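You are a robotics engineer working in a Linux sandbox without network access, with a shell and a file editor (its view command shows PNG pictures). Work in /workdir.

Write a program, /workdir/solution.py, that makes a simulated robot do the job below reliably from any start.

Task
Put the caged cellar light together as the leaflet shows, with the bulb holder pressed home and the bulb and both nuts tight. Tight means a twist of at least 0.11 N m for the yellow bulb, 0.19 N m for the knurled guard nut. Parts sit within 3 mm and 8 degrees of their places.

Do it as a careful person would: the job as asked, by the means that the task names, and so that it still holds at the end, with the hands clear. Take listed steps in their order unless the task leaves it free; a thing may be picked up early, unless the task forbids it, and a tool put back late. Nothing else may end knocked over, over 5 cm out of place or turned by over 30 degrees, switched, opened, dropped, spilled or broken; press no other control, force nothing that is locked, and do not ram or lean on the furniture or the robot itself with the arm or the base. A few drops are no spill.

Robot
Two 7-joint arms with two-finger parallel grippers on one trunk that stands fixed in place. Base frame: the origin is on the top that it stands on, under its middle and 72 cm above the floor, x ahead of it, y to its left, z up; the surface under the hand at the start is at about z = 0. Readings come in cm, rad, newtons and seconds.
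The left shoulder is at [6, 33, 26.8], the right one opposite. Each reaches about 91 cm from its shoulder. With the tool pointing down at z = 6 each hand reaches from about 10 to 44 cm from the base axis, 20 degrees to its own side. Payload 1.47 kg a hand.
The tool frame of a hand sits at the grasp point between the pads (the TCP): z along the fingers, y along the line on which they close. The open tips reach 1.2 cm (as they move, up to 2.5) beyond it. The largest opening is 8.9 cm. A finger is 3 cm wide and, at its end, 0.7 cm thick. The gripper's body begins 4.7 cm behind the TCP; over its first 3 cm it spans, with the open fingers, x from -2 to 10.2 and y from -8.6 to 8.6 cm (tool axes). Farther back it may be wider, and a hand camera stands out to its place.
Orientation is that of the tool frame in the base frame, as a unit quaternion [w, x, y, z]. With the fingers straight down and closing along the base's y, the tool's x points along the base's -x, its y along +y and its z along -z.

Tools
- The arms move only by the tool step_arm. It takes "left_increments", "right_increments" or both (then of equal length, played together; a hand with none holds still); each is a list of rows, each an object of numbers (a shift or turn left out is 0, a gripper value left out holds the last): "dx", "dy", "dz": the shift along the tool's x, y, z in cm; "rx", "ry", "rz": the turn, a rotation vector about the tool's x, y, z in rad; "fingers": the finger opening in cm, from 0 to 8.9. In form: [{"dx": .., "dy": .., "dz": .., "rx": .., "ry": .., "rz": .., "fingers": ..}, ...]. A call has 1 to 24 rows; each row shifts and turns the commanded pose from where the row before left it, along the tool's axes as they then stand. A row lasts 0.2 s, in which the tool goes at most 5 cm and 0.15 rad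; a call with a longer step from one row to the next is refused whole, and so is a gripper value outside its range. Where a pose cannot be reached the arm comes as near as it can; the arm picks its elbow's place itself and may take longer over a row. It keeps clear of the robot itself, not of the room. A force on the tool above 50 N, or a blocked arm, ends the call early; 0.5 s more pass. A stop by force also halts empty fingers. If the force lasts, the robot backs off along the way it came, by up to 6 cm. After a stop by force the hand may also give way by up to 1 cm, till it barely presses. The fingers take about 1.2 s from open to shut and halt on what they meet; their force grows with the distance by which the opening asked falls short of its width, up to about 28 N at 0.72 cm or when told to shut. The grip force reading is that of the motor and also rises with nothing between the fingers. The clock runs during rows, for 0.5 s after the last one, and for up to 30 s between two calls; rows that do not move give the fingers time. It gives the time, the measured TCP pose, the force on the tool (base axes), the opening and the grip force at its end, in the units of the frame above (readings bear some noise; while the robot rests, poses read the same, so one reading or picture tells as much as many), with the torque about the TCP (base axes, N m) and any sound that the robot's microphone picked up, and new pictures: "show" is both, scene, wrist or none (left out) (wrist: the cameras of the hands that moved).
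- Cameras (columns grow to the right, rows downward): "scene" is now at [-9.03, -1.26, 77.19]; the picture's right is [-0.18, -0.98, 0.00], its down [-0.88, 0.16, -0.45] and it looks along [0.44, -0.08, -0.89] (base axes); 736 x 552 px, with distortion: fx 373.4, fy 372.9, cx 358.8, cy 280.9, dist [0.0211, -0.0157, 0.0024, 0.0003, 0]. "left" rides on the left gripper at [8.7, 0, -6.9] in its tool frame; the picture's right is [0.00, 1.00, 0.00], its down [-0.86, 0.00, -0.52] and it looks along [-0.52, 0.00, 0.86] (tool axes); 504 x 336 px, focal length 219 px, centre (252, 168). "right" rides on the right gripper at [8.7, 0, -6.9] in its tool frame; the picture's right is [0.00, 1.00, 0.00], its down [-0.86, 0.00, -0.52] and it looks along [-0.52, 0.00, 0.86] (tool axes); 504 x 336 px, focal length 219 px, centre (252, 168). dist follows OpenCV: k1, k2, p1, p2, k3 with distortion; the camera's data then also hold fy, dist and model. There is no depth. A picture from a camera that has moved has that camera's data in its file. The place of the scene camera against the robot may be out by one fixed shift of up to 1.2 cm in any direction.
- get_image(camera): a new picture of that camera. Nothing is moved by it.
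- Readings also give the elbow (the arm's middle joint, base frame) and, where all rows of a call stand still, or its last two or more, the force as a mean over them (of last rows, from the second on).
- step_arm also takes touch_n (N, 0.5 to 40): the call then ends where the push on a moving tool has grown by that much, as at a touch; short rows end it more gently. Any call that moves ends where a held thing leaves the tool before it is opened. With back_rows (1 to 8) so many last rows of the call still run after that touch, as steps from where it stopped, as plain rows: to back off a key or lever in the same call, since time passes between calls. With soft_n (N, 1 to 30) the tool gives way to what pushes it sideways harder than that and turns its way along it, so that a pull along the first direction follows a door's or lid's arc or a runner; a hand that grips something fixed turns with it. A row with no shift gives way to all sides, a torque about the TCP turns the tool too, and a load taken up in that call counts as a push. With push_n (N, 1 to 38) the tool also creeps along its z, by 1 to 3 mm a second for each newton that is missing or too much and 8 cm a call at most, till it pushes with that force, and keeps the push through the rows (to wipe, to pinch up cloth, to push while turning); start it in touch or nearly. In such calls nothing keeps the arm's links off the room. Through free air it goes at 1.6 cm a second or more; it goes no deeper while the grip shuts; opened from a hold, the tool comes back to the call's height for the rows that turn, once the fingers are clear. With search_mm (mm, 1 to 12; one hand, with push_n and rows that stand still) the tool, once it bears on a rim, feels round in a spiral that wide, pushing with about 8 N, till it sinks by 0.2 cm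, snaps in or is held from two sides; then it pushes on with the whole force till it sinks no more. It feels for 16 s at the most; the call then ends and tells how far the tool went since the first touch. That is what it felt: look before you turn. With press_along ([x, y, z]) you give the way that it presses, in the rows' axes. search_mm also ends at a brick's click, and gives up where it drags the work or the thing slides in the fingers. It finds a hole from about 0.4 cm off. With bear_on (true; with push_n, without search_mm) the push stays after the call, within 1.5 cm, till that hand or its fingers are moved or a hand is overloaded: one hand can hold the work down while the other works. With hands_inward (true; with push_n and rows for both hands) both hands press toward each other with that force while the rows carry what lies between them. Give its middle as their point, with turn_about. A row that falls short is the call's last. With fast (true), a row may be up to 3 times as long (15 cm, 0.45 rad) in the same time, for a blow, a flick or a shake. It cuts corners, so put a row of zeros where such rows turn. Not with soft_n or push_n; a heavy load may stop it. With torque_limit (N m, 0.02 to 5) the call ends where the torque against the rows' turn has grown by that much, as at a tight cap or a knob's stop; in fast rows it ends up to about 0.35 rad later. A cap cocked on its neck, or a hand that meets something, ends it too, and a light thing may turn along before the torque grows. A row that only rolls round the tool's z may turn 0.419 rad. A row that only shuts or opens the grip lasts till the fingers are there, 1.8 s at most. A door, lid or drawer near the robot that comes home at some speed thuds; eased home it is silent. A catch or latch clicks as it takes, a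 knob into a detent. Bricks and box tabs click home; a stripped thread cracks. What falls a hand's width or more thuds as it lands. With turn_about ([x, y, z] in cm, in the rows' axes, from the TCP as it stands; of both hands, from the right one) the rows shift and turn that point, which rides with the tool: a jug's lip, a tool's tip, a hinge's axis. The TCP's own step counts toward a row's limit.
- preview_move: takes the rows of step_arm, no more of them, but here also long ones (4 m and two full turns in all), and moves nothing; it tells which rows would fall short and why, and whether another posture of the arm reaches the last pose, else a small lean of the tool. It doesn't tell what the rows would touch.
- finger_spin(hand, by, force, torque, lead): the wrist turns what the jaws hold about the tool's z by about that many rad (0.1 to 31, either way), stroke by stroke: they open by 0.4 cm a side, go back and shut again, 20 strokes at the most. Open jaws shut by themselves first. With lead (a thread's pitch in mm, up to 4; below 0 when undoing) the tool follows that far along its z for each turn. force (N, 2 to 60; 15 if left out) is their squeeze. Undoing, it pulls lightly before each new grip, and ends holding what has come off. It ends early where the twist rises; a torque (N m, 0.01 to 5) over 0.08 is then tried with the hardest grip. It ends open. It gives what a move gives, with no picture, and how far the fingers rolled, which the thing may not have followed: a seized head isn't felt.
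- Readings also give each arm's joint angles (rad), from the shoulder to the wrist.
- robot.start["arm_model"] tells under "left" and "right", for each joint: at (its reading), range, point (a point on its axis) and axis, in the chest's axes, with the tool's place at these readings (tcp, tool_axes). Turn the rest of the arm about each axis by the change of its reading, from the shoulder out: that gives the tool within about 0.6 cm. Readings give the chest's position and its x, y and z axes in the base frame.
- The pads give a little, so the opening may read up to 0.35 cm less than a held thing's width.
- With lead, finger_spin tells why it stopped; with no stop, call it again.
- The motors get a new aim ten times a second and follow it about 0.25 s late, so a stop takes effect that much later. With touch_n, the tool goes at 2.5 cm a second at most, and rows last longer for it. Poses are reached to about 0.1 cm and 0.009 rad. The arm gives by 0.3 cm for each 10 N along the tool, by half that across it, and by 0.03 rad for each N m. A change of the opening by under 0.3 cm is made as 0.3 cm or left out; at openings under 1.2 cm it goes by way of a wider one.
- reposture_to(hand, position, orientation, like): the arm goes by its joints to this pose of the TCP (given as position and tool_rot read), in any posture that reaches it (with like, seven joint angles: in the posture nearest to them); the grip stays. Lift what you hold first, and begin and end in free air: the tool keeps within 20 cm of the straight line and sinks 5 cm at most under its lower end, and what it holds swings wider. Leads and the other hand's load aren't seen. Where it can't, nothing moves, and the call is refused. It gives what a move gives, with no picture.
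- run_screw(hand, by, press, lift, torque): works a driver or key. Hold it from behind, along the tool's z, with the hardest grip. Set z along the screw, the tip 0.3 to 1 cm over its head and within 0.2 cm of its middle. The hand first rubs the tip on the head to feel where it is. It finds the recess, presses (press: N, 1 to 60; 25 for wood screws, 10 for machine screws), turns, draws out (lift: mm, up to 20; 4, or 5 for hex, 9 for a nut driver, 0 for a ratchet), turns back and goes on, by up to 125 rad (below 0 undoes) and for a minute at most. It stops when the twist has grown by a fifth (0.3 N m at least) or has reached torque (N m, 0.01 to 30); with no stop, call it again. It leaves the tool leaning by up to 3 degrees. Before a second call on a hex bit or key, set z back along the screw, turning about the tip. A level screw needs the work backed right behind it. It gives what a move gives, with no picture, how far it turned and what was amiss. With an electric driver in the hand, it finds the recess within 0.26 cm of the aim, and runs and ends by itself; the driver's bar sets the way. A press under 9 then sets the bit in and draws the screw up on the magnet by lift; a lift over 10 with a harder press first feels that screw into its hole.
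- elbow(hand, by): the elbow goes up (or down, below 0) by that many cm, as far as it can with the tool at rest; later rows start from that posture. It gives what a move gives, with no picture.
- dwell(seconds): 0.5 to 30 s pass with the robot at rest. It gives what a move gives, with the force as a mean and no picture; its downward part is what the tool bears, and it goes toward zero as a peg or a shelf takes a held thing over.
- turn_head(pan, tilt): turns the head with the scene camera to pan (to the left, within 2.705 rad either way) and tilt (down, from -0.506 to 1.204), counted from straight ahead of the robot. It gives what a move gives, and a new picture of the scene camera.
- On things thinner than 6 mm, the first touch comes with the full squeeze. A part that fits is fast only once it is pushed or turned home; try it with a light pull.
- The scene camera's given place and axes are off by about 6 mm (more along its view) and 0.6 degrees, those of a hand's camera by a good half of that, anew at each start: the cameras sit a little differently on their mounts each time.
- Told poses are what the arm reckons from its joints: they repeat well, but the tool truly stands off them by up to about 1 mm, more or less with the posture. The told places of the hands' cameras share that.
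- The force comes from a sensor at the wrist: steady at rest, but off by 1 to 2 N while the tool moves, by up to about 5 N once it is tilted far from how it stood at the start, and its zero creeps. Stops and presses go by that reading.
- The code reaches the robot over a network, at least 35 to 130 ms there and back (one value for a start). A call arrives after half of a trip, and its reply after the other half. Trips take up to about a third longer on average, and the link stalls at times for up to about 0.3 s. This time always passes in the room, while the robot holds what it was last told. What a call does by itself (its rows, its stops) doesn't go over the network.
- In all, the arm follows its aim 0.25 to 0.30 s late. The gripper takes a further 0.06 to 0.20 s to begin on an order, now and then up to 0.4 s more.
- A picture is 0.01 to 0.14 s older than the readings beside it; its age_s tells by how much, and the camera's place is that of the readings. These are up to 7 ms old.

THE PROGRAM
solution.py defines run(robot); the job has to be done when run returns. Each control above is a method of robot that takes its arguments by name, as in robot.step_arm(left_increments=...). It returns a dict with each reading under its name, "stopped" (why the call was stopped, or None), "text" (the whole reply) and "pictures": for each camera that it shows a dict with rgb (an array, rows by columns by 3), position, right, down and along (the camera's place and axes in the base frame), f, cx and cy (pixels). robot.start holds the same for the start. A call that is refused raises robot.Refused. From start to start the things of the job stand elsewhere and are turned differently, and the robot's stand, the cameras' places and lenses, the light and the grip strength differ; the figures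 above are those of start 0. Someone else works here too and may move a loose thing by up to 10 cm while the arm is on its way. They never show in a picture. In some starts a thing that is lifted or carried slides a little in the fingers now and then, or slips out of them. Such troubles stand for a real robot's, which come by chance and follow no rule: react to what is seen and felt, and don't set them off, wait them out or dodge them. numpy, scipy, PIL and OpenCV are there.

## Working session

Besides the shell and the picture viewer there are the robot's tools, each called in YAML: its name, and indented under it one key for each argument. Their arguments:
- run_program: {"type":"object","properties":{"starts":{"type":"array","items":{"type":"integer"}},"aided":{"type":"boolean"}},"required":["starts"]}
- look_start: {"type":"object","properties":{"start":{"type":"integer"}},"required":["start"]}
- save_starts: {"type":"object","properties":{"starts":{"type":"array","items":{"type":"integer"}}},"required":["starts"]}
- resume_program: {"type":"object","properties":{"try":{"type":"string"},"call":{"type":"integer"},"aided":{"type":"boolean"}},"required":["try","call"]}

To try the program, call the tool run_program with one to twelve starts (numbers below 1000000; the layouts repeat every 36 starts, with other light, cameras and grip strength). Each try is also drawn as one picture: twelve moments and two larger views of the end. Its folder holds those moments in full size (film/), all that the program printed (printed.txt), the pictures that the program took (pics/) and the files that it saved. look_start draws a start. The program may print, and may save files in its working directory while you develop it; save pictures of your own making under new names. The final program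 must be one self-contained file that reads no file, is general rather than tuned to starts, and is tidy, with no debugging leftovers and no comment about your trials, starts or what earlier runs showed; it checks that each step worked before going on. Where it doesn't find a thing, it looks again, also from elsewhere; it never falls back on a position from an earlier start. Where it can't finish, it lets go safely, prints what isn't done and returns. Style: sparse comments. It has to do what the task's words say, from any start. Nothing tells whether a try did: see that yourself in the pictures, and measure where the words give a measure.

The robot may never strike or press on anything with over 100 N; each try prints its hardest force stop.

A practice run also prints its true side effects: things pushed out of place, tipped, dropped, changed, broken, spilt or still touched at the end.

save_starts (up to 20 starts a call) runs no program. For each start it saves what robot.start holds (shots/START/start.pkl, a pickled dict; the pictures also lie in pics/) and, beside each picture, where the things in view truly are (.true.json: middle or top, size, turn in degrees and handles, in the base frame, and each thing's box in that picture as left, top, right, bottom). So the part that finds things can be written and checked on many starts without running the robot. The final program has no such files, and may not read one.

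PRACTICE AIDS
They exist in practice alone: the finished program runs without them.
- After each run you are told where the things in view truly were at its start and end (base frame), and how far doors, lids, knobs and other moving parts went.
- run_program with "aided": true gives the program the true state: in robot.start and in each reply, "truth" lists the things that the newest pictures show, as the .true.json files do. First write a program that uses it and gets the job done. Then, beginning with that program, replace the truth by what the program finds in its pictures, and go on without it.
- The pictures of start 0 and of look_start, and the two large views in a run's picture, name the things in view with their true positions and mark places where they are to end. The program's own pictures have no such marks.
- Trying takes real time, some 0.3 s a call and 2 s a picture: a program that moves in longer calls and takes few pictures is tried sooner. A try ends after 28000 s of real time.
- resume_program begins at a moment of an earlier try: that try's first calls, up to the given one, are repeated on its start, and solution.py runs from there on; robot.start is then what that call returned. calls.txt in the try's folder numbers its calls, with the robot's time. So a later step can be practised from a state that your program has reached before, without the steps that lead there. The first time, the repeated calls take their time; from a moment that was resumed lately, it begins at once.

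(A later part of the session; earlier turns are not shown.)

```bash
cd /workdir && cat src/b_models.py src/f_search.py && cat dev/hooks.py dev/r4.py dev/r6.py
```

```text
from a_geometry import *  # build: drop


def rod(radius, bottom, top, at=(0, 0)):
    return Turned([(0, bottom), (radius, bottom), (radius, top), (0, top)], at)


def ring(inner, outer, height):
    return Turned([(inner, 0), (outer, 0), (outer, height), (inner, height)])


def dome(radius, z):
    return [(radius * np.cos(a), z + radius * np.sin(a)) for a in np.radians(np.arange(0, 90, 12))] + [(0, z + radius)]


def bands(*rings):
    return [circle(radius, z, count=10) for radius, z in rings]


def frame_lines(low, high, z):
    points = [(low[0], low[1], z), (high[0], low[1], z), (high[0], high[1], z), (low[0], high[1], z)]
    return [line(a, b, int(norm(np.subtract(a, b)) / 1.2)) for a, b in zip(points, points[1:] + points[:1])]


def diamond(big, small, bottom, top):
    """The plate of the base or the guard, and its upper edge."""
    a = np.degrees(np.arcsin((big - small) / STUD))
    edge = []
    for side, half in ((1, 0), (-1, 180)):
        edge += [circle(small, top, (0, side * STUD), 6, (half + a, half + 180 - a)),
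                 circle(big, top, (0, 0), 8, (half - a, half + a))]
        for way in (1, -1):
            out = np.array([way * np.cos(np.radians(a)), side * np.sin(np.radians(a)), 0])
            edge.append(line(big * out + (0, 0, top), small * out + (0, side * STUD, top), 10))
    polygon = cv2.convexHull(joined(edge)[0][:, :2].astype(np.float32))[:, 0].astype(float)
    return Plate(polygon, bottom, top), edge


def base_shape():
    plate, edge = diamond(4.8, 1.2, 1.2, 1.87)
    body = Turned([(0, 1.4), (4.3, 1.4), (4.3, 4.0), (4.1, 4.22), (2.47, 4.22), (2.47, 5.5), (0, 5.5)])
    post = [(0, 1.4), (0.7, 1.4), (0.7, 5.15), (0.3, 5.15), (0.3, 6.3), (0.15, 6.6), (0, 6.6)]
    posts = [Turned(post, (0, y)) for y in (STUD, -STUD)]
    holes = [circle(0.24, 5.5, (0, y)) for y in (PIN, -PIN)]
    return Shape([plate, body, *posts, Box((3, -1, 1.8), (6, 1, 3.8))], curves=edge + holes)


def board_shape():
    rack = (2.2, -27), (7.8, -12)
    rails = [Box((-8.8, y - 0.4, 1), (-1.2, y + 0.4, 2)) for y in (22.9, 26.7)]
    return Shape([Box((-10, -30, 0), (10, 30, BOARD_TOP)), Box((*rack[0], 1), (*rack[1], 3.2))], rails,
                 frame_lines((-10, -30), (10, 30), BOARD_TOP) + frame_lines(*rack, 3.2) + [circle(1.4, 3.2, (5, -23.5))],
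                 colour=WOOD, paint=[line((x, -29, BOARD_TOP), (x, 29, BOARD_TOP), 12) for x in (-8, 8.5)])


def guard_shapes():
    """The guard, as much of it as looks alike from all sides, and the rest."""
    plate, edge = diamond(4.1, 1.1, 0, 0.4)
    knob, mouth = rod(1.1, 11.4, 13), circle(3.13, 0.4, count=30)
    hoops, bars = [circle(3.55, z, count=24) for z in (4.0, 8.1)], []
    for a in (45, 135, 225, 315):
        bow = [turn(Z, a) @ (r, 0, z) for r, z in ((3.6, 0.5), (3.6, 9.3), (3.3, 10.5), (2.2, 11.45), (1.1, 11.5))]
        bars += [line(p, q, round(norm(q - p) / 0.9)) for p, q in zip(bow, bow[1:])]
    cage = Turned([(0, 0.1), (3.75, 0.1), (3.75, 9.4), (3.45, 10.6), (2.3, 11.6), (0, 11.6)])
    holes = [circle(0.37, 0.4, (0, y)) for y in (STUD, -STUD)]
    return (Shape([plate, knob], [cage], [*edge, mouth, *holes], [Wires(hoops + bars, 0.13)]),
            Shape([knob], [cage], [mouth], [Wires(hoops, 0.13)]), Shape([plate], [], edge, [Wires(bars, 0.13)]))


def holder_shapes():
    """The bulb holder, its body and its pins."""
    body = Turned([(0, 0), (2.15, 0), (2.15, 0.8), (1.8, 0.8), (1.8, 3), (1.35, 3), (1.35, 0.87), (0, 0.87)])
    pins = [rod(0.2, -1.1, 0.1, (0, y)) for y in (PIN, -PIN)]
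    return Shape([body, *pins]), Shape([body]), Shape(pins)


def leaflet_shape():
    lean = pose((-9.7, 0, 0), turn(Y, np.degrees(np.arctan2(15.4, 26.5))))
    sheet = Box((0, -21, 0), (0.5, 21, 30.65), lean)
    a, b, c, d = apply(lean, [(0, -21, 0), (0, 21, 0), (0, 21, 30.65), (0, -21, 30.65)])
    return Shape([sheet], [Box((0.5, -21, -6), (16, 21, 24), lean), Box((4, -21, 0), (9.7, 21, 25))],
                 [line(a, b, 30), line(b, c, 24), line(c, d, 30), line(d, a, 24)])


def finger_tip(width):
    """How far the fingers reach beyond the TCP."""
    return np.sqrt(5.5 ** 2 - (width / 2 - 0.89) ** 2) - 3.0


def pad_edges(width):
    far, near, end, root = -1.41, 1.52, finger_tip(width) - 0.265, finger_tip(width) - 4.015
    sides = [((far, root + 0.5), (far, end - 0.5)), ((near, root + 0.5), (near, end - 0.5)),
             ((-1, end), (1, end)), ((-0.8, root), (0.8, root))]
    return joined([line((a[0], y, a[1]), (b[0], y, b[1]), 6) for a, b in sides for y in (width / 2, -width / 2)])


@functools.lru_cache(None)
def hand_model(width):
    """The gripper's shape, points on it and the room that each point should keep."""
    half, tip = width / 2, finger_tip(width)
    pieces = [(Box((-2.1, -5.4, -7.7), (3.5, 5.4, -4.7)), 1.5, 0.5),
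              (Box((-3.7, -4.6, -15), (3.7, 4.6, -8.2)), 2.0, 0.6),
              (Box((-5.6, -2, -12.3), (-3.2, 2, -8)), 1.5, 0.4),
              (Box((7.5, -1.8, -10.3), (11, 1.8, -6.3)), 1.4, 0.8),
              (Box((3.5, -1.4, -13), (8, 1.4, -9)), 2.0, 0.6)]
    for side in (1, -1):
        pieces += [(Box((-1.5, side * half, tip - 0.7), (1.5, side * (half + 0.7), tip)), 0.75, 0.1),
                   (Box((-1.5, side * half, tip - 4.2), (1.5, side * (half + 1.4), tip - 0.9)), 1.0, 0.15),
                   (Box((-1.1, side * (half + 0.4), tip - 5.4), (1.1, side * (half + 2.6), tip - 4.2)), 1.2, 0.3),
                   (Box((-1.1, side * (half + 0.8), -9), (1.1, side * (half + 4.2), tip - 5.6)), 1.7, 0.3)]
    skins = [box.skin(spacing) for box, spacing, _ in pieces]
    boxes = [box for box, _, _ in pieces]
    return (Shape(boxes[:3] + boxes[5:], boxes[3:5]), np.concatenate(skins),
            np.concatenate([np.full(len(skin), room) for skin, (_, _, room) in zip(skins, pieces)]))


def hand(width):
    return hand_model(round(float(np.clip(width, 0, OPEN)), 1))


OPEN = 8.9
STUD = 7.2
PIN = 0.9
BOARD_TOP = 1.2

# Ranges of redness and of yellow-green tint against the table's grey, and how soft their limits are.
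WOOD = (0.14, 0.42), (-0.14, 0.2), 0.06
COPPER = (0.42, 0.8), (-0.55, -0.08), 0.08
RED = (0.7, 9), (-9, -0.5), 0.2
YELLOW = (-0.2, 0.5), (0.2, 9), 0.14
GLASS = (-0.1, 0.15), (0.035, 0.22), 0.04

BASE = base_shape()
BOARD = board_shape()
LEAFLET = leaflet_shape()
GUARD, *GUARD_PIECES = guard_shapes()
HOLDER, *HOLDER_PIECES = holder_shapes()
COLLAR = Shape([ring(1.84, 2.35, 1.6)], colour=COPPER, paint=bands((2.1, 0.4), (2.1, 1.2)))
BULB = Shape([Turned([(0, 0), (0.5, 0), (1.28, 0.4), (1.28, 2.2), (1.35, 3.2), (1.55, 3.9), (1.75, 4.6), (2.03, 5.3),
                      *dome(2.1, 6.2)])], curves=[circle(1.31, 2.15)],
             colour=YELLOW, paint=bands((0.8, 3.3), (1.2, 4.8), (1.4, 6.9)))
GASKET = Shape([ring(2.6, 3.4, 0.5)], colour=RED, paint=[circle(3.0, 0.25, count=20)])
GLOBE = Shape([Turned([(0, 0), (3.5, 0), (3.5, 0.6), (3.0, 0.6), *dome(3.0, 8.2)], spacing=0.6)], clear=True,
              colour=GLASS, paint=bands((2.1, 2), (2.1, 4.5), (2.1, 7), (1.8, 9.3)))
NUT = Shape([Turned([(0.3, 0), (0.75, 0), (0.75, 0.5), (1.2, 0.5), (1.2, 1.5), (0.3, 1.5)], spacing=0.3)],
            colour=YELLOW, paint=bands((0.8, 1.0), (0.45, 0.4)))

MAST = Shape([rod(5.7, 0, 7), Box((-8, -2.9, 0), (8, 2.9, 10.5)), Box((-16, -3.5, 0), (3.5, 3.5, 66))],
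             [Box((-22, -12, 64), (4, 12, 95))])
TABLE = Shape(hull=[Box((-200, -200, -50), (200, 200, 0))])
SURROUNDINGS = Shape(hull=[Box((42, -200, 0), (90, 200, 200)), Box((-10, 38, 0), (20, 120, 9.5)),
                           Box((20, 42, 0), (50, 120, 29))])
UNEXPLORED = Shape(hull=[Box((10, -200, 0), (200, 200, 16)), Box((50, -200, 0), (200, 200, 30))])
LOOSE_ROOM = Box((-26, -38, 0), (26, 38, 14.5))
LEAFLET_ROOM = Box((0, -45, -10), (30, 45, 31), pose((11, 0, 0), turn(Y, 30)))
from e_arm import *  # build: drop


def lattice(centre, reach, grid):
    axes = [c + grid * np.arange(-int(r / grid), int(r / grid) + 1) for c, r in zip(centre, np.broadcast_to(reach, 2))]
    return np.stack(np.meshgrid(*axes, indexing='ij'), -1)


def level(xy, z):
    return np.concatenate([xy, np.broadcast_to(z, xy.shape[:-1])[..., None]], -1)


@functools.cache
def board_heights():
    xy = lattice((0, 0), (11, 31), 0.2)
    heights = np.zeros(xy.shape[:2])
    for z in (BOARD_TOP, 1.87, 2.0, 3.2, 4.22, 5.5):
        heights[np.minimum(BOARD.distance(level(xy, z - 0.1)), BASE.distance(level(xy, z - 0.1))) < 0] = z
    return heights


def ground(board, points):
    """The height of the table, the board or what is fixed on it under the points."""
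    heights = board_heights()
    i, j = np.moveaxis((local(board.T, points)[..., :2] + (11.1, 31.1)) / 0.2, -1, 0).astype(int)
    return heights[np.clip(i, 0, heights.shape[0] - 1), np.clip(j, 0, heights.shape[1] - 1)]


def peaks(scores, places, count, apart):
    """For each of the best places, its two best pairs of attitude and place."""
    best = scores.max(0)
    for _ in range(count):
        gaps = np.linalg.norm(places[:, :2] - places[best.argmax(), :2], axis=1)
        if np.isinf(best.max()):
            return
        near = np.flatnonzero(gaps < 1.1)
        yield [(a, near[scores[a, near].argmax()]) for a in np.argsort(-scores[:, near].max(1))[:2]]
        best[gaps < apart] = -np.inf


def standing_guesses(shape, yaws, xy, grid, views, others, count):
    """Likely poses of something large that stands on the table."""
    places = level(xy.reshape(-1, 2), shape.middle[2])
    sights, turns = [np.ones(len(places), bool)] * len(views), [turn(Z, yaw) for yaw in yaws]
    scores = np.array([sweep(shape, R, places, views, sights, grid) for R in turns])
    return [pose(places[j] - turns[a] @ shape.middle, turns[a]) for (a, j), _ in peaks(scores, places, count, 3)]


def resting_guesses(shape, tilts, xy, grid, board, views, others, count):
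    """Likely poses, in pairs, of a round part that lies about."""
    places = level(xy.reshape(-1, 2), 0.0)
    places[:, 2] = ground(board, places) + min(shape.middle[2], shape.high[0])
    sights = np.array([view.shows(places, others) for view in views])
    keep = sights.any(0) & (np.min([t.distance(places + 0.3 * Z, 1) for t in others], 0) > 0)
    if shape.colour:
        radius, maps = shape.high[0], [view.colour_map(shape.colour) for view in views]
        spot, around = np.r_[circle(0.5 * radius, 0)[0], circle(0.85 * radius, 0)[0]], circle(1.5 * radius + 0.8, 0)[0]
        votes = sum(sight * (view.answers(m, 0, spot, places) - view.answers(m, 0, around, places))
                    for view, sight, m in zip(views, sights, maps)) * keep / (sights.sum(0) + 0.7)
        near = 0.3 * (shape.high[2] - shape.low[2]) + 0.9
        blobs = [j for (_, j), in peaks(votes[None], places, count, near + 1) if votes[j] >= 0.4 * votes.max()]
        keep &= np.linalg.norm(places[:, None, :2] - places[blobs, :2], axis=2).min(1) < near
    places, sights = places[keep], sights[:, keep]
    if not len(places):
        return []
    skin, turns, middles = shape.skin - shape.middle, [], []
    for tilt in tilts:
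        steps = int(np.pi * np.sin(np.radians(tilt)) * np.linalg.norm(skin, axis=1).max() / grid) + 1
        for R in (turn(Z, 360 * k / steps) @ turn(Y, tilt) for k in range(steps)):
            low = skin @ R.T
            low = low[np.argsort(low[:, 2])[:60]]
            turns.append(R)
            middles.append(level(places[:, :2], (ground(board, places[:, None] + low) - low[:, 2]).max(1)))
    scores = np.array([sweep(shape, R, middle, views, sights, grid) for R, middle in zip(turns, middles)])
    return [[pose(middles[a][j] - turns[a] @ shape.middle, turns[a]) for a, j in pair]
            for pair in peaks(scores, places, count, 2.5)]


def overlaps(thing, others):
    points = apply(thing.T, thing.shape.skin)
    return any(t.distance(points, 0).min() < -1.3 or t.shape is thing.shape and norm(t.middle - thing.middle) < 1.6
               for t in others)


def search(part, centre, reach, board, views, others):
    """The likeliest pose of the part within reach of the centre, and how like the part it looks."""
    others = [t for t in others if t is not part]
    grid = 0.25 + 0.075 * part.size
    pairs = resting_guesses(part.core, part.tilts, lattice(centre[:2], reach, grid), grid, board, views, others,
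                            4 if np.max(reach) > 3 else 1)
    found = [(None, 0.0)]
    for T in itertools.chain(*pairs, [] if part.T is None else [part.T]):
        thing = Thing(part.core, T)
        fit([Unknown([thing], (1, 1, 0.5, 0.3, 0.3, 0.3))], views, others)
        if not overlaps(thing, others):
            found.append((thing.T, likeness(thing, views, others)))
    T, score = max(found, key=lambda pair: pair[1])
    return (keyed_pose(part, T, board, views, others) if T is not None and part.key else T), score


def keyed_pose(part, T, board, views, others):
    """Pose T turned about the part's axis to fit its key; square to the board where nothing else is seen."""
    T = pose(T[:3, 3], swing(Z, T[:3, 2]) @ board.T[:3, :3])
    scores = {a: agreement(Thing(part.key, T @ pose(R=turn(Z, a))), views, [*others, Thing(part.core, T)])
              + 0.12 * (a == 0) for a in range(-88, 92, 4)}
    thing = Thing(part.shape, T @ pose(R=turn(Z, max(scores, key=scores.get))))
    fit([Unknown([thing], (0.5, 0.5, 0.3, 0.1, 0.1, 0.05))], views, others)
    return thing.T


def settle(part, board, views, others, reaches=(3, 2, 2)):
    """Fits a part that lies about; one that nearly stands or nearly touches the ground is taken to do so."""
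    up = Z * np.sign(part.axis[2])
    slack = 0.5, 0.5, 0.2, 0.08, 0.08, 0.03
    if angle(part.axis, up) < 4 + 8 / part.size:
        R, skin = swing(part.axis, up) @ part.T[:3, :3], part.core.skin
        T = pose(part.middle - R @ part.shape.middle, R)
        skin = apply(T, skin)
        gap = (skin[:, 2] - ground(board, skin)).min()
        if abs(gap) < 0.4:
            part.T, slack = shifted(T, -gap * Z), (0.5, 0.5, 0.01, 0.002, 0.002, 0.03)
    fit([Unknown([part], slack)], views, others, reaches)


def slide_guesses(part, pinch, views):
    """Likely poses of a part that has slid and turned between the pads; these close along the y of `pinch`."""
    slides = lattice((0, 0), 1.6, 0.25).reshape(-1, 2) @ pinch[:3, [0, 2]].T
    turns = [turn(pinch[:3, 1], a) for a in range(-28, 29, 7)]
    starts = [pose(pinch[:3, 3] + R @ (part.T[:3, 3] - pinch[:3, 3]), R @ part.T[:3, :3]) for R in turns]
    scores = np.array([sweep(part.shape, T[:3, :3], apply(T, part.shape.middle) + slides, views,
                             [np.ones(len(slides), bool)] * len(views), 0.2) for T in starts])
    return [shifted(starts[a], slides[scores[a].argmax()]) for a in {4, *np.argsort(-scores.max(1))[:2]}]
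import pickle as _pk, time as _tm, traceback as _tb
np.set_printoptions(precision=2,suppress=True,linewidth=200)
_LOG=open('log.txt','w')
def log(*a): print(*a,file=_LOG,flush=True)
class Proxy:
    def __init__(s,r,n=0): s._r=r; s.n=n; s.start=r.start; s.Refused=r.Refused; s.last=r.start
    def __getattr__(s,name):
        f=getattr(s._r,name)
        def g(**k):
            s.n+=1
            try: r=f(**k)
            except s._r.Refused as e: log('  #%d %s REFUSED %s'%(s.n,name,e),{a:np.round(b,2).tolist() if a!='hand' else b for a,b in k.items() if 'incr' not in a},'from',s.last.get(k.get('hand','left')+'_joint angles')); raise
            if name=='get_image': return r
            s.last=r
            h=k.get('hand') or ('left' if 'left_increments' in k else 'right'); rows=k.get(h+'_increments',[])
            o={a:(np.round(b,2).tolist()) for a,b in k.items() if a not in('hand','position','orientation','like') and 'incr' not in a}
            extra=[l for l in r['text'].split('\n') if 'heard' in l or 'reach' in l or 'search' in l or 'sank' in l]
            log('  #%d t%.0f %s %s %s'%(s.n,r['t'],name[:6],h[0],len(rows) or ''),o or '',np.array(r[h+'_position']),'F',np.array(r[h+'_ft_force']).round(1),'Tz %.3f'%r[h+'_wrist_torque'][2],'w',r[h+'_width'],('STOP '+r['stopped'].replace('the force on the tool changed by as much as was asked','touch').split('; the commanded')[0]) if r['stopped'] else '',*extra)
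            return r
        return g
_N=[0]
def draw(tag,things,views,others,focus,rad,size=300):
    ims=[]
    for v in views:
        pts=np.concatenate([v.project(v.outline(t,[*things,*others])[0]) for t in things])
        c=v.project(np.array(focus,float)); h=rad*v.focus/max(local(v.T,focus)[2],3)
        k=size/2/h; A=np.array([[-k,0,size/2+k*c[0]],[0,-k,size/2+k*c[1]]])
        im=cv2.warpAffine(np.ascontiguousarray(v.rgb[...,::-1]),A,(size,size),flags=cv2.INTER_CUBIC); raw=im.copy()
        for p in np.clip(pts@A[:,:2].T+A[:,2],-9,9999): cv2.circle(im,tuple((p*4).astype(int)),3,(0,255,0),-1,cv2.LINE_AA,2)
        ims.append(np.r_[im,raw])
    if ims: _N[0]+=1; cv2.imwrite('o%03d_%s.jpg'%(_N[0],tag.replace(' ','_')),np.concatenate(ims,1),[cv2.IMWRITE_JPEG_QUALITY,90]); return 'o%03d'%_N[0]
def tl(T): return '%s tilt %.1f yaw %.1f'%(T[:3,3],angle(T[:3,2],Z),heading(T[:,0]))
def wrap(cls,name,after=None):
    f=getattr(cls,name)
    def g(self,*a,**k):
        t0=_tm.process_time(); r=f(self,*a,**k)
        if after: after(self,r,*a,**k)
        return r
    setattr(cls,name,g)
_V=[]
wrap(Arm,'picture',lambda s,r:(_V.append(r),_V.__delitem__(slice(0,-3))))
def _loc(s,views,part): log('LOCATED',part.name,tl(part.T),'like %.2f'%likeness(part,views,s.known),draw('loc '+part.name,[part],views,s.known,part.middle,part.size*1.5+.5),'cpu %.0f'%_tm.process_time())
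wrap(Rig,'locate',_loc)
def _sight(s,r,arm,watcher=None):
    base=bool(watcher)
    p=arm.held; vs=_V[-2:] if watcher else _V[-1:]; rel=inverse(s.base.T@p.seat)@p.T
    log('SIGHT',p.name,'rel',tl(rel),'grip',arm.grip[:3,3],'%.1f'%angle(arm.grip[:3,2],-Z),'like',np.array([likeness(p,[v],s.known) for v in vs]),'base',s.base.T[:3,3],'%.1f'%heading(s.base.T[:,0]),np.array([agreement(s.base,[v],s.known) for v in vs]),
        draw('sight '+p.name,[p]+(s.assembly.things if base else []),vs,s.known,p.middle,p.size*1.3+2.5))
wrap(Job,'sight',_sight)
wrap(Rig,'find_parts',lambda s,r,*a,**k:log('FOUND',*['\n    %s %s'%(p.name,None if p.T is None else tl(p.T)) for p in s.loose],'cpu %.0f'%_tm.process_time()))
_search=search
def search(part,centre,reach,*a):
    T,sc=_search(part,centre,reach,*a); log('search',part.name,reach,None if T is None else tl(T),'%.2f'%sc); return T,sc
_plan=plan_carry
def plan_carry(rig,part):
    p,final=_plan(rig,part); log('PLAN',part.name,p.arm.side,'cost %.1f gap %.1f'%(p.cost,p.gap),'tilts %.0f %.0f'%(angle(-p.pick[1][:3,2],Z),angle(-p.place[1][:3,2],Z)),'final' if final else 'rest '+tl(p.there.T),'cpu %.0f'%_tm.process_time()); return p,final
_fit=fit
_chk=Job.check_seat
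def _check(s,part,views):
    global fit
    def ff(*a,**k):
        _fit(*a,**k); log('SEAT',part.name,tl(inverse(s.base.T@part.seat)@part.T),'like %.2f'%likeness(part,views,s.known),draw('seat '+part.name,[part]+s.assembly.things,views,s.known,part.middle,part.size*1.3+2.5))
    fit=ff
    try: _chk(s,part,views)
    finally: fit=_fit
Job.check_seat=_check
_tinit=Trouble.__init__
Trouble.__init__=lambda s,m:(log('TROUBLE',m),_tinit(s,m))[1]
def snapshot(job,tag):
    _pk.dump(dict(n=job.robot.n,things=[t.T for t in job.things[:6]],parts=[(p.T,p.seat,p.seated,p.done) for p in job.parts],mounts=[(a.mount.offset,a.mount.grey) for a in job.arms]),open('snap_%s.pkl'%tag.replace(' ','_'),'wb')); log('SNAP',tag,'call',job.robot.n)
def restore(job,path,n=0):
    d=_pk.load(open(path,'rb')); job.robot.n=n or d['n']
    for t,T in zip(job.things,d['things']): t.T=T
    for p,v in zip(job.parts,d['parts']): p.T,_,p.seated,p.done=v; p.seat=v[1] if p.seated else p.seat
    for a,(o,g) in zip(job.arms,d['mounts']): a.mount.offset,a.mount.grey=o,g
    job.canopy=Thing(Shape(hull=[LOOSE_ROOM]),job.board.T)
_ps=plan_strokes
def plan_strokes(rig,part):
    r=_ps(rig,part); log('STROKES',part.name,r[0].side,r[2],'tilt %.0f'%angle(-r[1][1][:3,2],Z),r[1][1][:3,3],'cpu %.0f'%_tm.process_time()); return r

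_route=Arm.route
def _rt(s,goal):
    r=_route(s,goal)
    if DEBUG: log('route',s.side,s.joints,*[np.array(q) for q in r])
    return r
Arm.route=_rt
DEBUG=0
DEBUG=0
def run(robot):
    job=Job(Proxy(robot)); restore(job,'/workdir/runs/022_start21/snap_bulb_tight.pkl')
    try:
        for part in job.parts[3:]:
            if not part.seated: job.mount(part); snapshot(job,part.name)
            if part.torque: job.tighten(part); snapshot(job,part.name+' tight')
    except Exception: log(_tb.format_exc()[-600:]); print('EXC')
def run(robot):
    job=Job(robot); arm=job.arms[1]; arm.other.park()
    def truth():
        r=robot.step_arm(right_increments=[{}],show='wrist')
        t=[t for t in r['truth'] if 'gasket' in t['name']]
        return np.array(t[0]['centre']) if t else np.full(3,np.nan)
    c=np.array([t for t in robot.start['truth'] if 'gasket' in t['name']][0]['centre'])
    T=pose((c[0],c[1],12),DOWN); arm.travel(arm.postures(T[None,None],arm.obstacles(),12)[0][0]); arm.fingers(8.2)
    def trial(depth,w):
        c=truth(); z=(2.25 if c[2]>2 else 1.45 if c[2]>1 else .25)-depth+finger_tip(w)
        arm.move(pose((c[0],c[1],z+1),DOWN),1); arm.move(pose((c[0],c[1],z),DOWN),.3); got=arm.fingers(w); z0=arm.pose[2,3]; f=arm.push[2]
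        arm.lift(2,.5); a=truth()[2]-c[2]-(arm.pose[2,3]-z0)
        arm.move(shifted(arm.aimed,(0,-10,5)),5);arm.move(shifted(arm.aimed,(0,10,-5)),5); b=truth()[2]-c[2]-(arm.pose[2,3]-z0)
        log('z %.2f depth %.2f w %.2f got %.2f F %.1f slid %.2f %.2f'%(c[2],depth,w,got,f,a,b))
        return z
    for depth,w in ((.9,6.15),(.9,6.5),(.9,5.6),(.6,6.15),(.9,6.15),(.6,5.6),(.9,6.15)):
        z=trial(depth,w); arm.lift(-1.9,.5); arm.fingers(8.2); arm.lift(6)
        if truth()[2]<2: break
    else:
        z=trial(.9,6.15); arm.move(shifted(arm.aimed,(9.5,0,0))); arm.lift(-2); arm.fingers(8.2); arm.lift(6)
    for depth,w in ((.25,6.15),(.35,6.15),(.25,5.6),(.35,5.6),(.25,4.6),(.2,6.15)):
        z=trial(depth,w); arm.lift(-1.9,.5); arm.fingers(8.2); arm.lift(6)
```

```bash
cd /workdir && cat src/a_geometry.py src/d_vision.py
```

```text
"""Assembles the caged cellar light: holder, collar, bulb, gasket, globe, guard and two nuts.

Lengths are in cm. Poses are 4x4 matrices in the base frame. Every part has its z along its
axis, pointing up as it stands in the finished light, and its origin in its lowest face.
"""
import functools
import itertools
import math

import cv2
import numpy as np
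from scipy.spatial.transform import Rotation

X, Y, Z = LEVEL = np.eye(3)


def unit(v):
    v = np.asarray(v, float)
    return v / np.sqrt(np.einsum('...i,...i', v, v) + 1e-18)[..., None]


def norm(v):
    return float(np.linalg.norm(v))


def wrapped(a, period=2 * np.pi):
    return (a + period / 2) % period - period / 2


def heading(v):
    return float(np.degrees(np.arctan2(v[1], v[0])))


def rotvec(v):
    x, y, z = map(float, v)
    a = max(math.hypot(x, y, z), 1e-12)
    K = np.array([[0, -z, y], [z, 0, -x], [-y, x, 0]]) / a
    return LEVEL + math.sin(a) * K + (1 - math.cos(a)) * K @ K


def turn(axis, degrees):
    return rotvec(unit(axis) * np.radians(degrees))


def turn_between(A, B):
    """Rotation vector, in base axes, that takes the attitude of A to that of B."""
    return Rotation.from_matrix(B[:3, :3] @ A[:3, :3].T).as_rotvec()


def angle(a, b):
    return float(np.degrees(np.arccos(np.clip(unit(a) @ unit(b), -1, 1))))


def swing(a, b):
    """Shortest rotation that takes direction a to direction b."""
    axis = np.cross(a, b)
    if norm(axis) < 1e-8:
        axis = np.cross(a, X if abs(unit(a)[0]) < 0.9 else Y)
    return turn(axis, angle(a, b))


def pose(p=(0, 0, 0), R=None):
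    T = np.eye(4)
    T[:3, 3] = p
    if R is not None:
        T[:3, :3] = R
    return T


def poses(points, rotations):
    T = np.tile(np.eye(4), (len(points), 1, 1))
    T[:, :3, 3], T[:, :3, :3] = points, rotations
    return T


def inverse(T):
    return pose(-T[:3, :3].T @ T[:3, 3], T[:3, :3].T)


def apply(T, points):
    return np.asarray(points, float) @ T[:3, :3].T + T[:3, 3]


def local(T, points):
    return (np.asarray(points, float) - T[:3, 3]) @ T[:3, :3]


def shifted(T, by):
    return pose(T[:3, 3] + by, T[:3, :3])


def nudged(T, step):
    """T after a small shift and turn in its own axes."""
    return T @ pose(step[:3], rotvec(step[3:]))


def between(A, B, s):
    return pose(A[:3, 3] + s * (B[:3, 3] - A[:3, 3]), rotvec(s * turn_between(A, B)) @ A[:3, :3])


def circle(radius, z, at=(0, 0), count=None, span=(0, 360)):
    """Points and tangents of a level circle or arc."""
    count = count or int(np.clip(radius * 14 * (span[1] - span[0]) / 360, 8, 56))
    a = np.radians(span[0] + (np.arange(count) + 0.5) / count * (span[1] - span[0]))
    return (np.c_[at[0] + radius * np.cos(a), at[1] + radius * np.sin(a), np.full(count, float(z))],
            np.c_[-np.sin(a), np.cos(a), np.zeros(count)])


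def line(a, b, count):
    a, b = np.array(a, float), np.array(b, float)
    s = (np.arange(count)[:, None] + 0.5) / count
    return a + s * (b - a), np.tile(unit(b - a), (count, 1))


def joined(curves):
    return tuple(np.concatenate(c) for c in zip(*curves))


def corners(low, high):
    return np.array(list(itertools.product(*zip(low, high))), float)


def chord(low, high, starts, ways):
    """From how far to how far each ray runs inside a box."""
    ways = np.where(np.abs(ways) < 1e-9, 1e-9, ways)
    a, b = (low - starts) / ways, (high - starts) / ways
    return functools.reduce(np.maximum, np.minimum(a, b).T), functools.reduce(np.minimum, np.maximum(a, b).T)


def box_distance(low, high, points):
    q = np.maximum(low - points, points - high)
    out = np.maximum(q, 0)
    inside = np.maximum(np.maximum(q[..., 0], q[..., 1]), q[..., 2])
    return np.sqrt(np.einsum('...i,...i', out, out)) + np.minimum(inside, 0)


class Body:
    def hides(self, points, ways, lengths):
        """Which rays from these points pass through the body."""
        near, far = chord(self.low, self.high, points, ways)
        near, far = np.maximum(near, 0.15), np.minimum(far, lengths)
        hit = near < far
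        if hit.any():
            along = near[hit, None] + (far - near)[hit, None] * np.linspace(0, 1, 28) ** 1.4
            hit[hit] = self.distance(points[hit, None] + along[..., None] * ways[hit, None]).min(1) < -0.04
        return hit


class Box(Body):
    def __init__(self, a, b, frame=np.eye(4)):
        self.first, self.last, self.frame = np.minimum(a, b), np.maximum(a, b), frame
        self.corners = apply(frame, corners(a, b))
        self.low, self.high = self.corners.min(0), self.corners.max(0)

    def distance(self, points):
        return box_distance(self.first, self.last, local(self.frame, points))

    def hides(self, points, ways, lengths):
        near, far = chord(self.first + 0.03, self.last - 0.03, local(self.frame, points), ways @ self.frame[:3, :3])
        return np.maximum(near, 0) < np.minimum(far, lengths)

    def skin(self, spacing):
        counts = np.ceil((self.last - self.first) / spacing).astype(int)
        grid = np.array(list(itertools.product(*(np.linspace(0, 1, n + 1) for n in counts))))
        return apply(self.frame, self.first + grid[(grid % 1 == 0).any(1)] * (self.last - self.first))


class Outline:
    """Signed distance to a plane polygon, kept as a table."""
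    CELL = 0.04

    def __init__(self, polygon):
        self.low = polygon.min(0) - 3
        size = ((polygon.max(0) + 3 - self.low) / self.CELL).astype(int) + 1
        mask = np.zeros(size[::-1], np.uint8)
        cv2.fillPoly(mask, [np.round((polygon - self.low) / self.CELL * 16).astype(np.int32)], 1, shift=4)
        outside, inside = (cv2.distanceTransform(m, cv2.DIST_L2, cv2.DIST_MASK_PRECISE) for m in (1 - mask, mask))
        self.table = (outside - np.maximum(inside - 1, 0)) * self.CELL

    def distance(self, u, v):
        u, v = (u - self.low[0]) / self.CELL, (v - self.low[1]) / self.CELL
        i, j = np.clip(u, 0, self.table.shape[1] - 1), np.clip(v, 0, self.table.shape[0] - 1)
        return self.table[(j + 0.5).astype(int), (i + 0.5).astype(int)] + np.hypot(u - i, v - j) * self.CELL


class Plate(Body):
    def __init__(self, polygon, bottom, top):
        self.outline = Outline(polygon)
        self.low, self.high = np.r_[polygon.min(0), bottom], np.r_[polygon.max(0), top]

    def distance(self, points):
        across = self.outline.distance(points[..., 0], points[..., 1])
        along = np.maximum(self.low[2] - points[..., 2], points[..., 2] - self.high[2])
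        return np.hypot(np.maximum(across, 0), np.maximum(along, 0)) + np.minimum(np.maximum(across, along), 0)


class Turned(Body):
    """A body of revolution. Its (radius, z) profile runs outward below and inward on top."""

    def __init__(self, profile, at=(0, 0), spacing=0.45):
        self.profile = p = np.array(profile, float)
        self.at, radius = np.array([*at, 0.0]), p[:, 0].max()
        self.low, self.high = self.at + (-radius, -radius, p[:, 1].min()), self.at + (radius, radius, p[:, 1].max())
        solid = p[0, 0] == 0
        self.outline = Outline(np.r_[p, p[::-1] * (-1, 1)] if solid else p)
        ends = p[1:] if solid else np.roll(p, -1, 0)
        sides = ends - p[:len(ends)]
        flanks = []
        for start, side in zip(p, sides):
            if side[1] > 1e-6:
                count = max(1, round(norm(side) / spacing))
                flanks += [(*(start + side * (k + 0.5) / count), *unit(side)) for k in range(count)]
        self.flanks = np.array(flanks)
        self.rims = [circle(*p[k], at) for k in range(len(sides))
                     if p[k, 0] > 0 and angle(sides[k - 1], sides[k]) > 35]

    def distance(self, points):
        q = points - self.at
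        return self.outline.distance(np.hypot(q[..., 0], q[..., 1]), q[..., 2])

    def limbs(self, eye):
        """Points and tangents where the flanks turn away from the eye."""
        e = eye - self.at
        r, z, dr, dz = np.tile(self.flanks, (2, 1)).T
        cosine = (r + dr / dz * (e[2] - z)) / max(np.hypot(e[0], e[1]), 1e-6)
        a = np.arctan2(e[1], e[0]) + np.repeat([1, -1], len(self.flanks)) * np.arccos(np.clip(cosine, -1, 1))
        c, s, real = np.cos(a), np.sin(a), np.abs(cosine) < 1
        points = np.c_[r * c, r * s, z]
        return (points + self.at)[real], unit(np.cross(np.c_[dz * c, dz * s, -dr], points - e))[real]


class Balls(Body):
    def __init__(self, centres, radii):
        self.centres, self.radii = centres, radii
        self.low, self.high = (centres - radii[:, None]).min(0), (centres + radii[:, None]).max(0)

    def distance(self, points):
        squares = (points ** 2).sum(-1)[..., None] - 2 * points @ self.centres.T + (self.centres ** 2).sum(-1)
        return (np.sqrt(np.maximum(squares, 0)) - self.radii).min(-1)


class Wires:
    def __init__(self, curves, radius):
        (self.points, self.tangents), self.radius = joined(curves), radius

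    def limbs(self, eye):
        side = self.radius * unit(np.cross(self.tangents, self.points - eye))
        return np.r_[self.points + side, self.points - side], np.tile(self.tangents, (2, 1))


class Shape:
    """Bodies that are seen, bodies that only take up room, and further edges and a colour to recognise it by."""

    def __init__(self, bodies=(), hull=(), curves=(), wires=(), clear=False, colour=None, paint=()):
        self.bodies, self.opaque, self.clear = [*bodies, *hull], [] if clear else bodies, clear
        self.low, self.high = np.min([b.low for b in self.bodies], 0), np.max([b.high for b in self.bodies], 0)
        self.middle = (self.low + self.high) / 2
        turned = [b for b in bodies if isinstance(b, Turned)]
        self.round = [*turned, *wires]
        self.curves = [*curves, *(rim for b in turned for rim in b.rims)]
        self.colour, self.paint = colour, joined(paint)[0] if paint else None

    def distance(self, points):
        return np.minimum.reduce([b.distance(points) for b in self.bodies])

    def edges(self, eye):
        return joined([*self.curves, *(b.limbs(eye) for b in self.round)])

    def halo(self, eye):
        """Points that are seen just outside the outline."""
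        ways = circle(1, 0, count=16)[0] @ swing(Z, eye - self.middle).T
        return self.skin[(self.skin @ ways.T).argmax(0)] + 0.7 * ways

    def skin(self):
        """Points on the outside."""
        points = []
        for body in self.bodies:
            if isinstance(body, Turned):
                rings = np.r_[body.profile, body.flanks[::3, :2]]
                points += [circle(r, z, body.at[:2], 12)[0] for r, z in rings if r > 0]
        return np.concatenate(points + [c[0] for c in self.curves])


class Thing:
    def __init__(self, shape, T=None):
        self.shape, self.T = shape, T

    @property
    def middle(self):
        return apply(self.T, self.shape.middle)

    @property
    def axis(self):
        return self.T[:3, 2]

    def edges(self, eye):
        points, tangents = self.shape.edges(local(self.T, eye))
        return apply(self.T, points), tangents @ self.T[:3, :3].T

    def distance(self, points, within):
        """Distance of each point; beyond `within` only a lower bound."""
        p = local(self.T, points)
        d = box_distance(self.shape.low, self.shape.high, p)
        near = d < within
        if near.any():
            d[near] = self.shape.distance(p[near])
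        return d

    def hides(self, points, eye):
        points, eye = local(self.T, points), local(self.T, eye)
        ways, lengths = unit(eye - points), np.linalg.norm(eye - points, axis=1)
        near, far = chord(self.shape.low, self.shape.high, points, ways)
        hidden, through = np.zeros(len(points), bool), np.maximum(near, 0) < np.minimum(far, lengths)
        if through.any():
            for body in self.shape.opaque:
                hidden[through] |= body.hides(points[through], ways[through], lengths[through])
        return hidden
from c_kinematics import *  # build: drop

BINS = 8


class Mount:
    """How a camera really sits on its hand, against what is told, and how it renders the table's grey."""
    SLACK = 0.35, 0.35, 0.7, 0.006, 0.006, 0.006

    def __init__(self):
        self.offset, self.grey = np.zeros(6), (0.0, 0.0)


class View:
    """A picture, with the parts of the robot that stood in its way."""

    def __init__(self, shot, mount, tool, width, blockers):
        self.rgb, self.mount, self.tool, self.width = np.asarray(shot['rgb']), mount, tool, width
        self.blockers = [Thing(hand(width)[0], tool), *blockers]
        self.image = cv2.GaussianBlur(self.rgb.astype(np.float32), (0, 0), 0.7)
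        red, green, blue = cv2.split(np.log(cv2.GaussianBlur(self.image, (0, 0), 0.9) + 8))
        self.hues = np.dstack([red - green, 2.2 * green - 1.2 * red - blue])
        u, _, v = np.linalg.svd(np.array([shot['right'], shot['down'], shot['along']]).T)
        self.told, self.focus = pose(shot['position'], u @ v), shot['f']
        self.centre, self.size = np.array([shot['cx'], shot['cy']]) - 0.5, np.array(self.rgb.shape[1::-1])
        self.maps, self.offset, self.corrected = {}, None, None

    @property
    def T(self):
        if self.offset is not self.mount.offset:
            self.offset, self.corrected = self.mount.offset, nudged(self.told, self.mount.offset)
        return self.corrected

    @property
    def eye(self):
        return self.T[:3, 3]

    def glass_image(self):
        """The picture with its tint brought out, in which glass has an outline and shadows have little."""
        return np.dstack([0.5 * self.image, 250 * np.clip(self.hues[..., 1] - self.mount.grey[1], -0.04, 0.14)])

    def project(self, points):
        q = local(self.T, points)
        return q[..., :2] / np.maximum(q[..., 2:], 0.1) * self.focus + self.centre

    def shows(self, points, others=()):
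        pixels, eye = self.project(points), self.eye
        seen = ((pixels > 3) & (pixels < self.size - 4)).all(1)
        for thing in [*self.blockers, *others]:
            if seen.any() and thing.T is not None:
                seen[seen] = ~thing.hides(points[seen], eye)
        return seen

    def normals(self, points, tangents):
        return unit(self.project(points + 0.01 * tangents) - self.project(points))[:, ::-1] * (1, -1)

    def outline(self, thing, others):
        """The edge points of a thing that are in sight, and their normals in the picture."""
        points, tangents = thing.edges(self.eye)
        seen = self.shows(points, [thing, *(t for t in others if t is not thing)])
        return points[seen], self.normals(points[seen], tangents[seen])

    def pad_outline(self):
        points, tangents = pad_edges(self.width)
        points = apply(self.tool, points)
        return points, self.normals(points, tangents @ self.tool[:3, :3].T)

    def sample(self, image, pixels):
        pixels = np.asarray(pixels, np.float32)
        return cv2.remap(image, pixels[..., 0], pixels[..., 1], cv2.INTER_LINEAR, borderMode=cv2.BORDER_REPLICATE)

    def nearest_edges(self, points, normals, reach, glass=False):
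        """How far along each normal the likeliest edge lies, and how clear it is."""
        steps = np.arange(-reach - 1, reach + 1.01, 0.5)
        lines = self.project(points)[:, None] + steps[:, None] * normals[:, None]
        aside = 1.2 * normals[:, None, ::-1] * (1, -1)
        left, middle, right = (self.sample(self.glass_image if glass else self.image, lines + k * aside)
                               for k in (-1, 0, 1))
        profile = (left + middle + right) / 3
        slope = np.linalg.norm(profile[:, 2:] - profile[:, :-2], axis=2)
        skew = np.linalg.norm(right - left, axis=2)[:, 2:-2] / 2.4
        before, here, after = slope[:, :-2], slope[:, 1:-1], slope[:, 2:]
        strength = np.maximum(here - 1.5 * skew - (0.7 if glass else 1.5), 0)
        strength = (here >= before) * (here > after) * strength / (strength + (2 if glass else 5))
        best = np.arange(len(points)), (strength * np.exp(-(steps[2:-2] / reach) ** 2 * 1.4)).argmax(1)
        bend = np.minimum(before - 2 * here + after, -1e-6)[best]
        return steps[2:-2][best[1]] + np.clip(0.25 * (before - after)[best] / bend, -0.25, 0.25), strength[best]

    def edge_map(self, spread, glass):
        """For each direction, how much more of an edge there is near each pixel than in other directions."""
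        if (spread, glass) not in self.maps:
            image = 1.5 * self.glass_image if glass else self.image
            du, dv = (cv2.Sobel(image, -1, *order) / 8 for order in ((1, 0), (0, 1)))
            double = (du ** 2 - dv ** 2 + 2j * du * dv).sum(2)
            slope, direction = np.sqrt(np.abs(double)), np.angle(double) / 2
            grid = np.dstack(np.meshgrid(*map(np.arange, self.size)))
            across = np.dstack([np.cos(direction), np.sin(direction)])
            crest = (slope >= self.sample(slope, grid + across)) & (slope >= self.sample(slope, grid - across))
            strength = np.maximum(slope - 2.5, 0)
            strength = crest * strength / (strength + 4)
            disc = cv2.getStructuringElement(cv2.MORPH_ELLIPSE, (2 * spread + 1,) * 2)
            maps = []
            for k in range(BINS):
                aligned = strength * np.maximum(np.cos(2 * (direction - np.pi * k / BINS)), 0) ** 3
                maps.append(cv2.GaussianBlur(cv2.dilate(aligned.astype(np.float32), disc), (0, 0), 0.5 * spread))
            self.maps[spread, glass] = np.pad(maps - 0.6 * np.mean(maps, 0), ((0, 0), (1, 1), (1, 1))).astype(np.float16)
        return self.maps[spread, glass]

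    def colour_map(self, colour):
        if (colour, self.mount.grey) not in self.maps:
            hues, (low, high) = self.hues - self.mount.grey, np.transpose(colour[:2])
            inside = np.minimum(hues - low, high - hues).min(2)
            self.maps[colour, self.mount.grey] = np.pad(np.clip(0.5 + inside / colour[2], 0, 1), 1)[None].astype(np.float16)
        return self.maps[colour, self.mount.grey]

    def answers(self, maps, layers, points, shifts):
        """The mean of the maps at the points, for each shift of them."""
        T = self.T
        a, b = local(T, points).T.astype(np.float32), (shifts @ T[:3, :3]).T.astype(np.float32)
        scale = np.float32(self.focus) / np.maximum(a[2] + b[2, :, None], 1)
        u, v = (np.clip((a[k] + b[k, :, None]) * scale + np.float32(self.centre[k] + 1.5), 0, self.size[k] + 1)
                .astype(np.int32) for k in (0, 1))
        return maps.take((layers * maps.shape[1] + v) * maps.shape[2] + u).mean(1, dtype=np.float32)

    def edge_answers(self, thing, shifts, spread, count=48):
        points, tangents = thing.edges(self.eye)
        some = np.linspace(0, len(points) - 1, min(len(points), 2 * count)).astype(int)
        some = some[~thing.hides(points[some], self.eye)]
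        some = some[::max(1, round(len(some) / count))]
        normals = self.normals(points[some], tangents[some])
        bins = np.round(np.arctan2(normals[:, 1], normals[:, 0]) / np.pi * BINS).astype(np.int32) % BINS
        return self.answers(self.edge_map(spread, thing.shape.clear), bins, points[some], shifts)

    def colour_answers(self, thing, shifts):
        """How much more of its colour there is on the thing than around it."""
        shape, maps = thing.shape, self.colour_map(thing.shape.colour)
        return (self.answers(maps, 0, apply(thing.T, shape.paint), shifts)
                - self.answers(maps, 0, apply(thing.T, shape.halo(local(thing.T, self.eye))), shifts))


class Unknown:
    """Things whose common pose is to be fitted: how far it may be off along and about the axes of a frame."""

    def __init__(self, things, slack, frame=None):
        self.things, self.slack = things, np.array(slack, float)
        self.frame = pose(things[0].middle) if frame is None else frame
        self.starts, self.step = [inverse(self.frame) @ thing.T for thing in things], np.zeros(6)

    def update(self, change):
        self.step += change
        for thing, start in zip(self.things, self.starts):
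            thing.T = nudged(self.frame, self.step) @ start


def fit(unknowns, views, others=(), reaches=(5, 4, 3, 2, 2), calibrate=False):
    """Moves the things, and on request the camera mounts, until their edges lie on those in the pictures."""
    mounts = list(dict.fromkeys(view.mount for view in views)) if calibrate else []
    targets = [(i, thing) for i, unknown in enumerate(unknowns) for thing in unknown.things]
    others = list(dict.fromkeys([*others, *(thing for _, thing in targets)]))
    first_mount, first_view = 6 * len(unknowns), 6 * (len(unknowns) + len(mounts))
    slack = np.concatenate([*(u.slack for u in unknowns), *[Mount.SLACK] * len(mounts), np.full(3 * len(views), 0.05)])
    for reach in reaches:
        rows, misses, weights = [], [], []
        for (i, thing), (j, view) in itertools.product(targets + [(0, None)] * calibrate, enumerate(views)):
            points, normals = view.outline(thing, others) if thing else view.pad_outline()
            if len(points) < 4:
                continue
            miss, weight = view.nearest_edges(points, normals, reach, thing and thing.shape.clear)
            T = view.T
            q = local(T, points)
            pull = np.c_[normals, -(normals * q[:, :2]).sum(1) / q[:, 2]] * view.focus / q[:, 2:]
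            J = np.zeros((len(points), len(slack)))
            if thing:
                frame, step = unknowns[i].frame, unknowns[i].step
                own = pull @ T[:3, :3].T @ frame[:3, :3]
                J[:, 6 * i:6 * i + 6] = np.c_[own, np.cross(local(frame, points) - step[:3], own)]
                J[:, first_view + 3 * j:first_view + 3 * j + 3] = pull
            if calibrate:
                k = first_mount + 6 * mounts.index(view.mount)
                J[:, k:k + 6] = -np.c_[pull, np.cross(q, pull)]
            rows.append(J), misses.append(miss), weights.append(weight)
        if not rows:
            return
        J, miss, weight = map(np.concatenate, (rows, misses, weights))
        now = np.concatenate([*(u.step for u in unknowns), *(m.offset for m in mounts), np.zeros(3 * len(views))])
        change = np.zeros(len(slack))
        for _ in range(5):
            trust = weight / (1 + ((miss - J @ change) / (0.3 * reach)) ** 2) / (0.5 * reach) ** 2
            change = np.linalg.solve(J.T @ (J * trust[:, None]) + np.diag(slack ** -2),
                                     J.T @ (trust * miss) - now / slack ** 2)
        for i, unknown in enumerate(unknowns):
            unknown.update(change[6 * i:6 * i + 6])
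        for k, mount in enumerate(mounts):
            mount.offset = mount.offset + change[first_mount + 6 * k:first_mount + 6 * k + 6]


def agreement(thing, views, others=()):
    """The share of the thing's visible edges that the pictures bear out."""
    found, count = 0.0, 15
    for view in views:
        points, normals = view.outline(thing, others)
        if len(points):
            miss, strength = view.nearest_edges(points, normals, 2, thing.shape.clear)
            found, count = found + (strength * np.exp(-miss ** 2 / 1.5)).sum(), count + len(points)
    return found / count


def contrast(thing, views, others=()):
    """The share of the thing that shows its colour, less that of its surroundings."""
    others, found, count = [t for t in others if t is not thing], 0.0, 0.2
    for view in views:
        seen = view.shows(apply(thing.T, thing.shape.paint), others).mean() ** 2
        found, count = found + seen * view.colour_answers(thing, np.zeros((1, 3)))[0], count + seen
    return found / count


def likeness(thing, views, others=()):
    edges = agreement(thing, views, others)
    return (edges + 0.7 * contrast(thing, views, others)) / 2 if thing.shape.colour else edges


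def sweep(shape, R, places, views, sights, grid):
    """How well the shape matches the pictures in attitude R with its middle at each of the places."""
    total, seen = np.zeros(len(places)), np.full(len(places), 0.7)
    _, tiles = np.unique(np.floor(places[:, :2] / 14) @ (100, 1), return_inverse=True)
    for tile in range(tiles.max() + 1):
        index = np.flatnonzero(tiles == tile)
        middle = places[index].mean(0)
        model = Thing(shape, pose(middle - R @ shape.middle, R))
        for view, sight in zip(views, sights):
            chosen = index[sight[index]]
            if len(chosen):
                spread = int(np.clip(round(0.85 * grid * view.focus / norm(view.eye - middle)), 2, 6))
                total[chosen] += view.edge_answers(model, places[chosen] - middle, spread)
                if shape.colour:
                    total[chosen] += 0.5 * view.colour_answers(model, places[chosen] - middle)
                seen[chosen] += 1
    return total / seen
```

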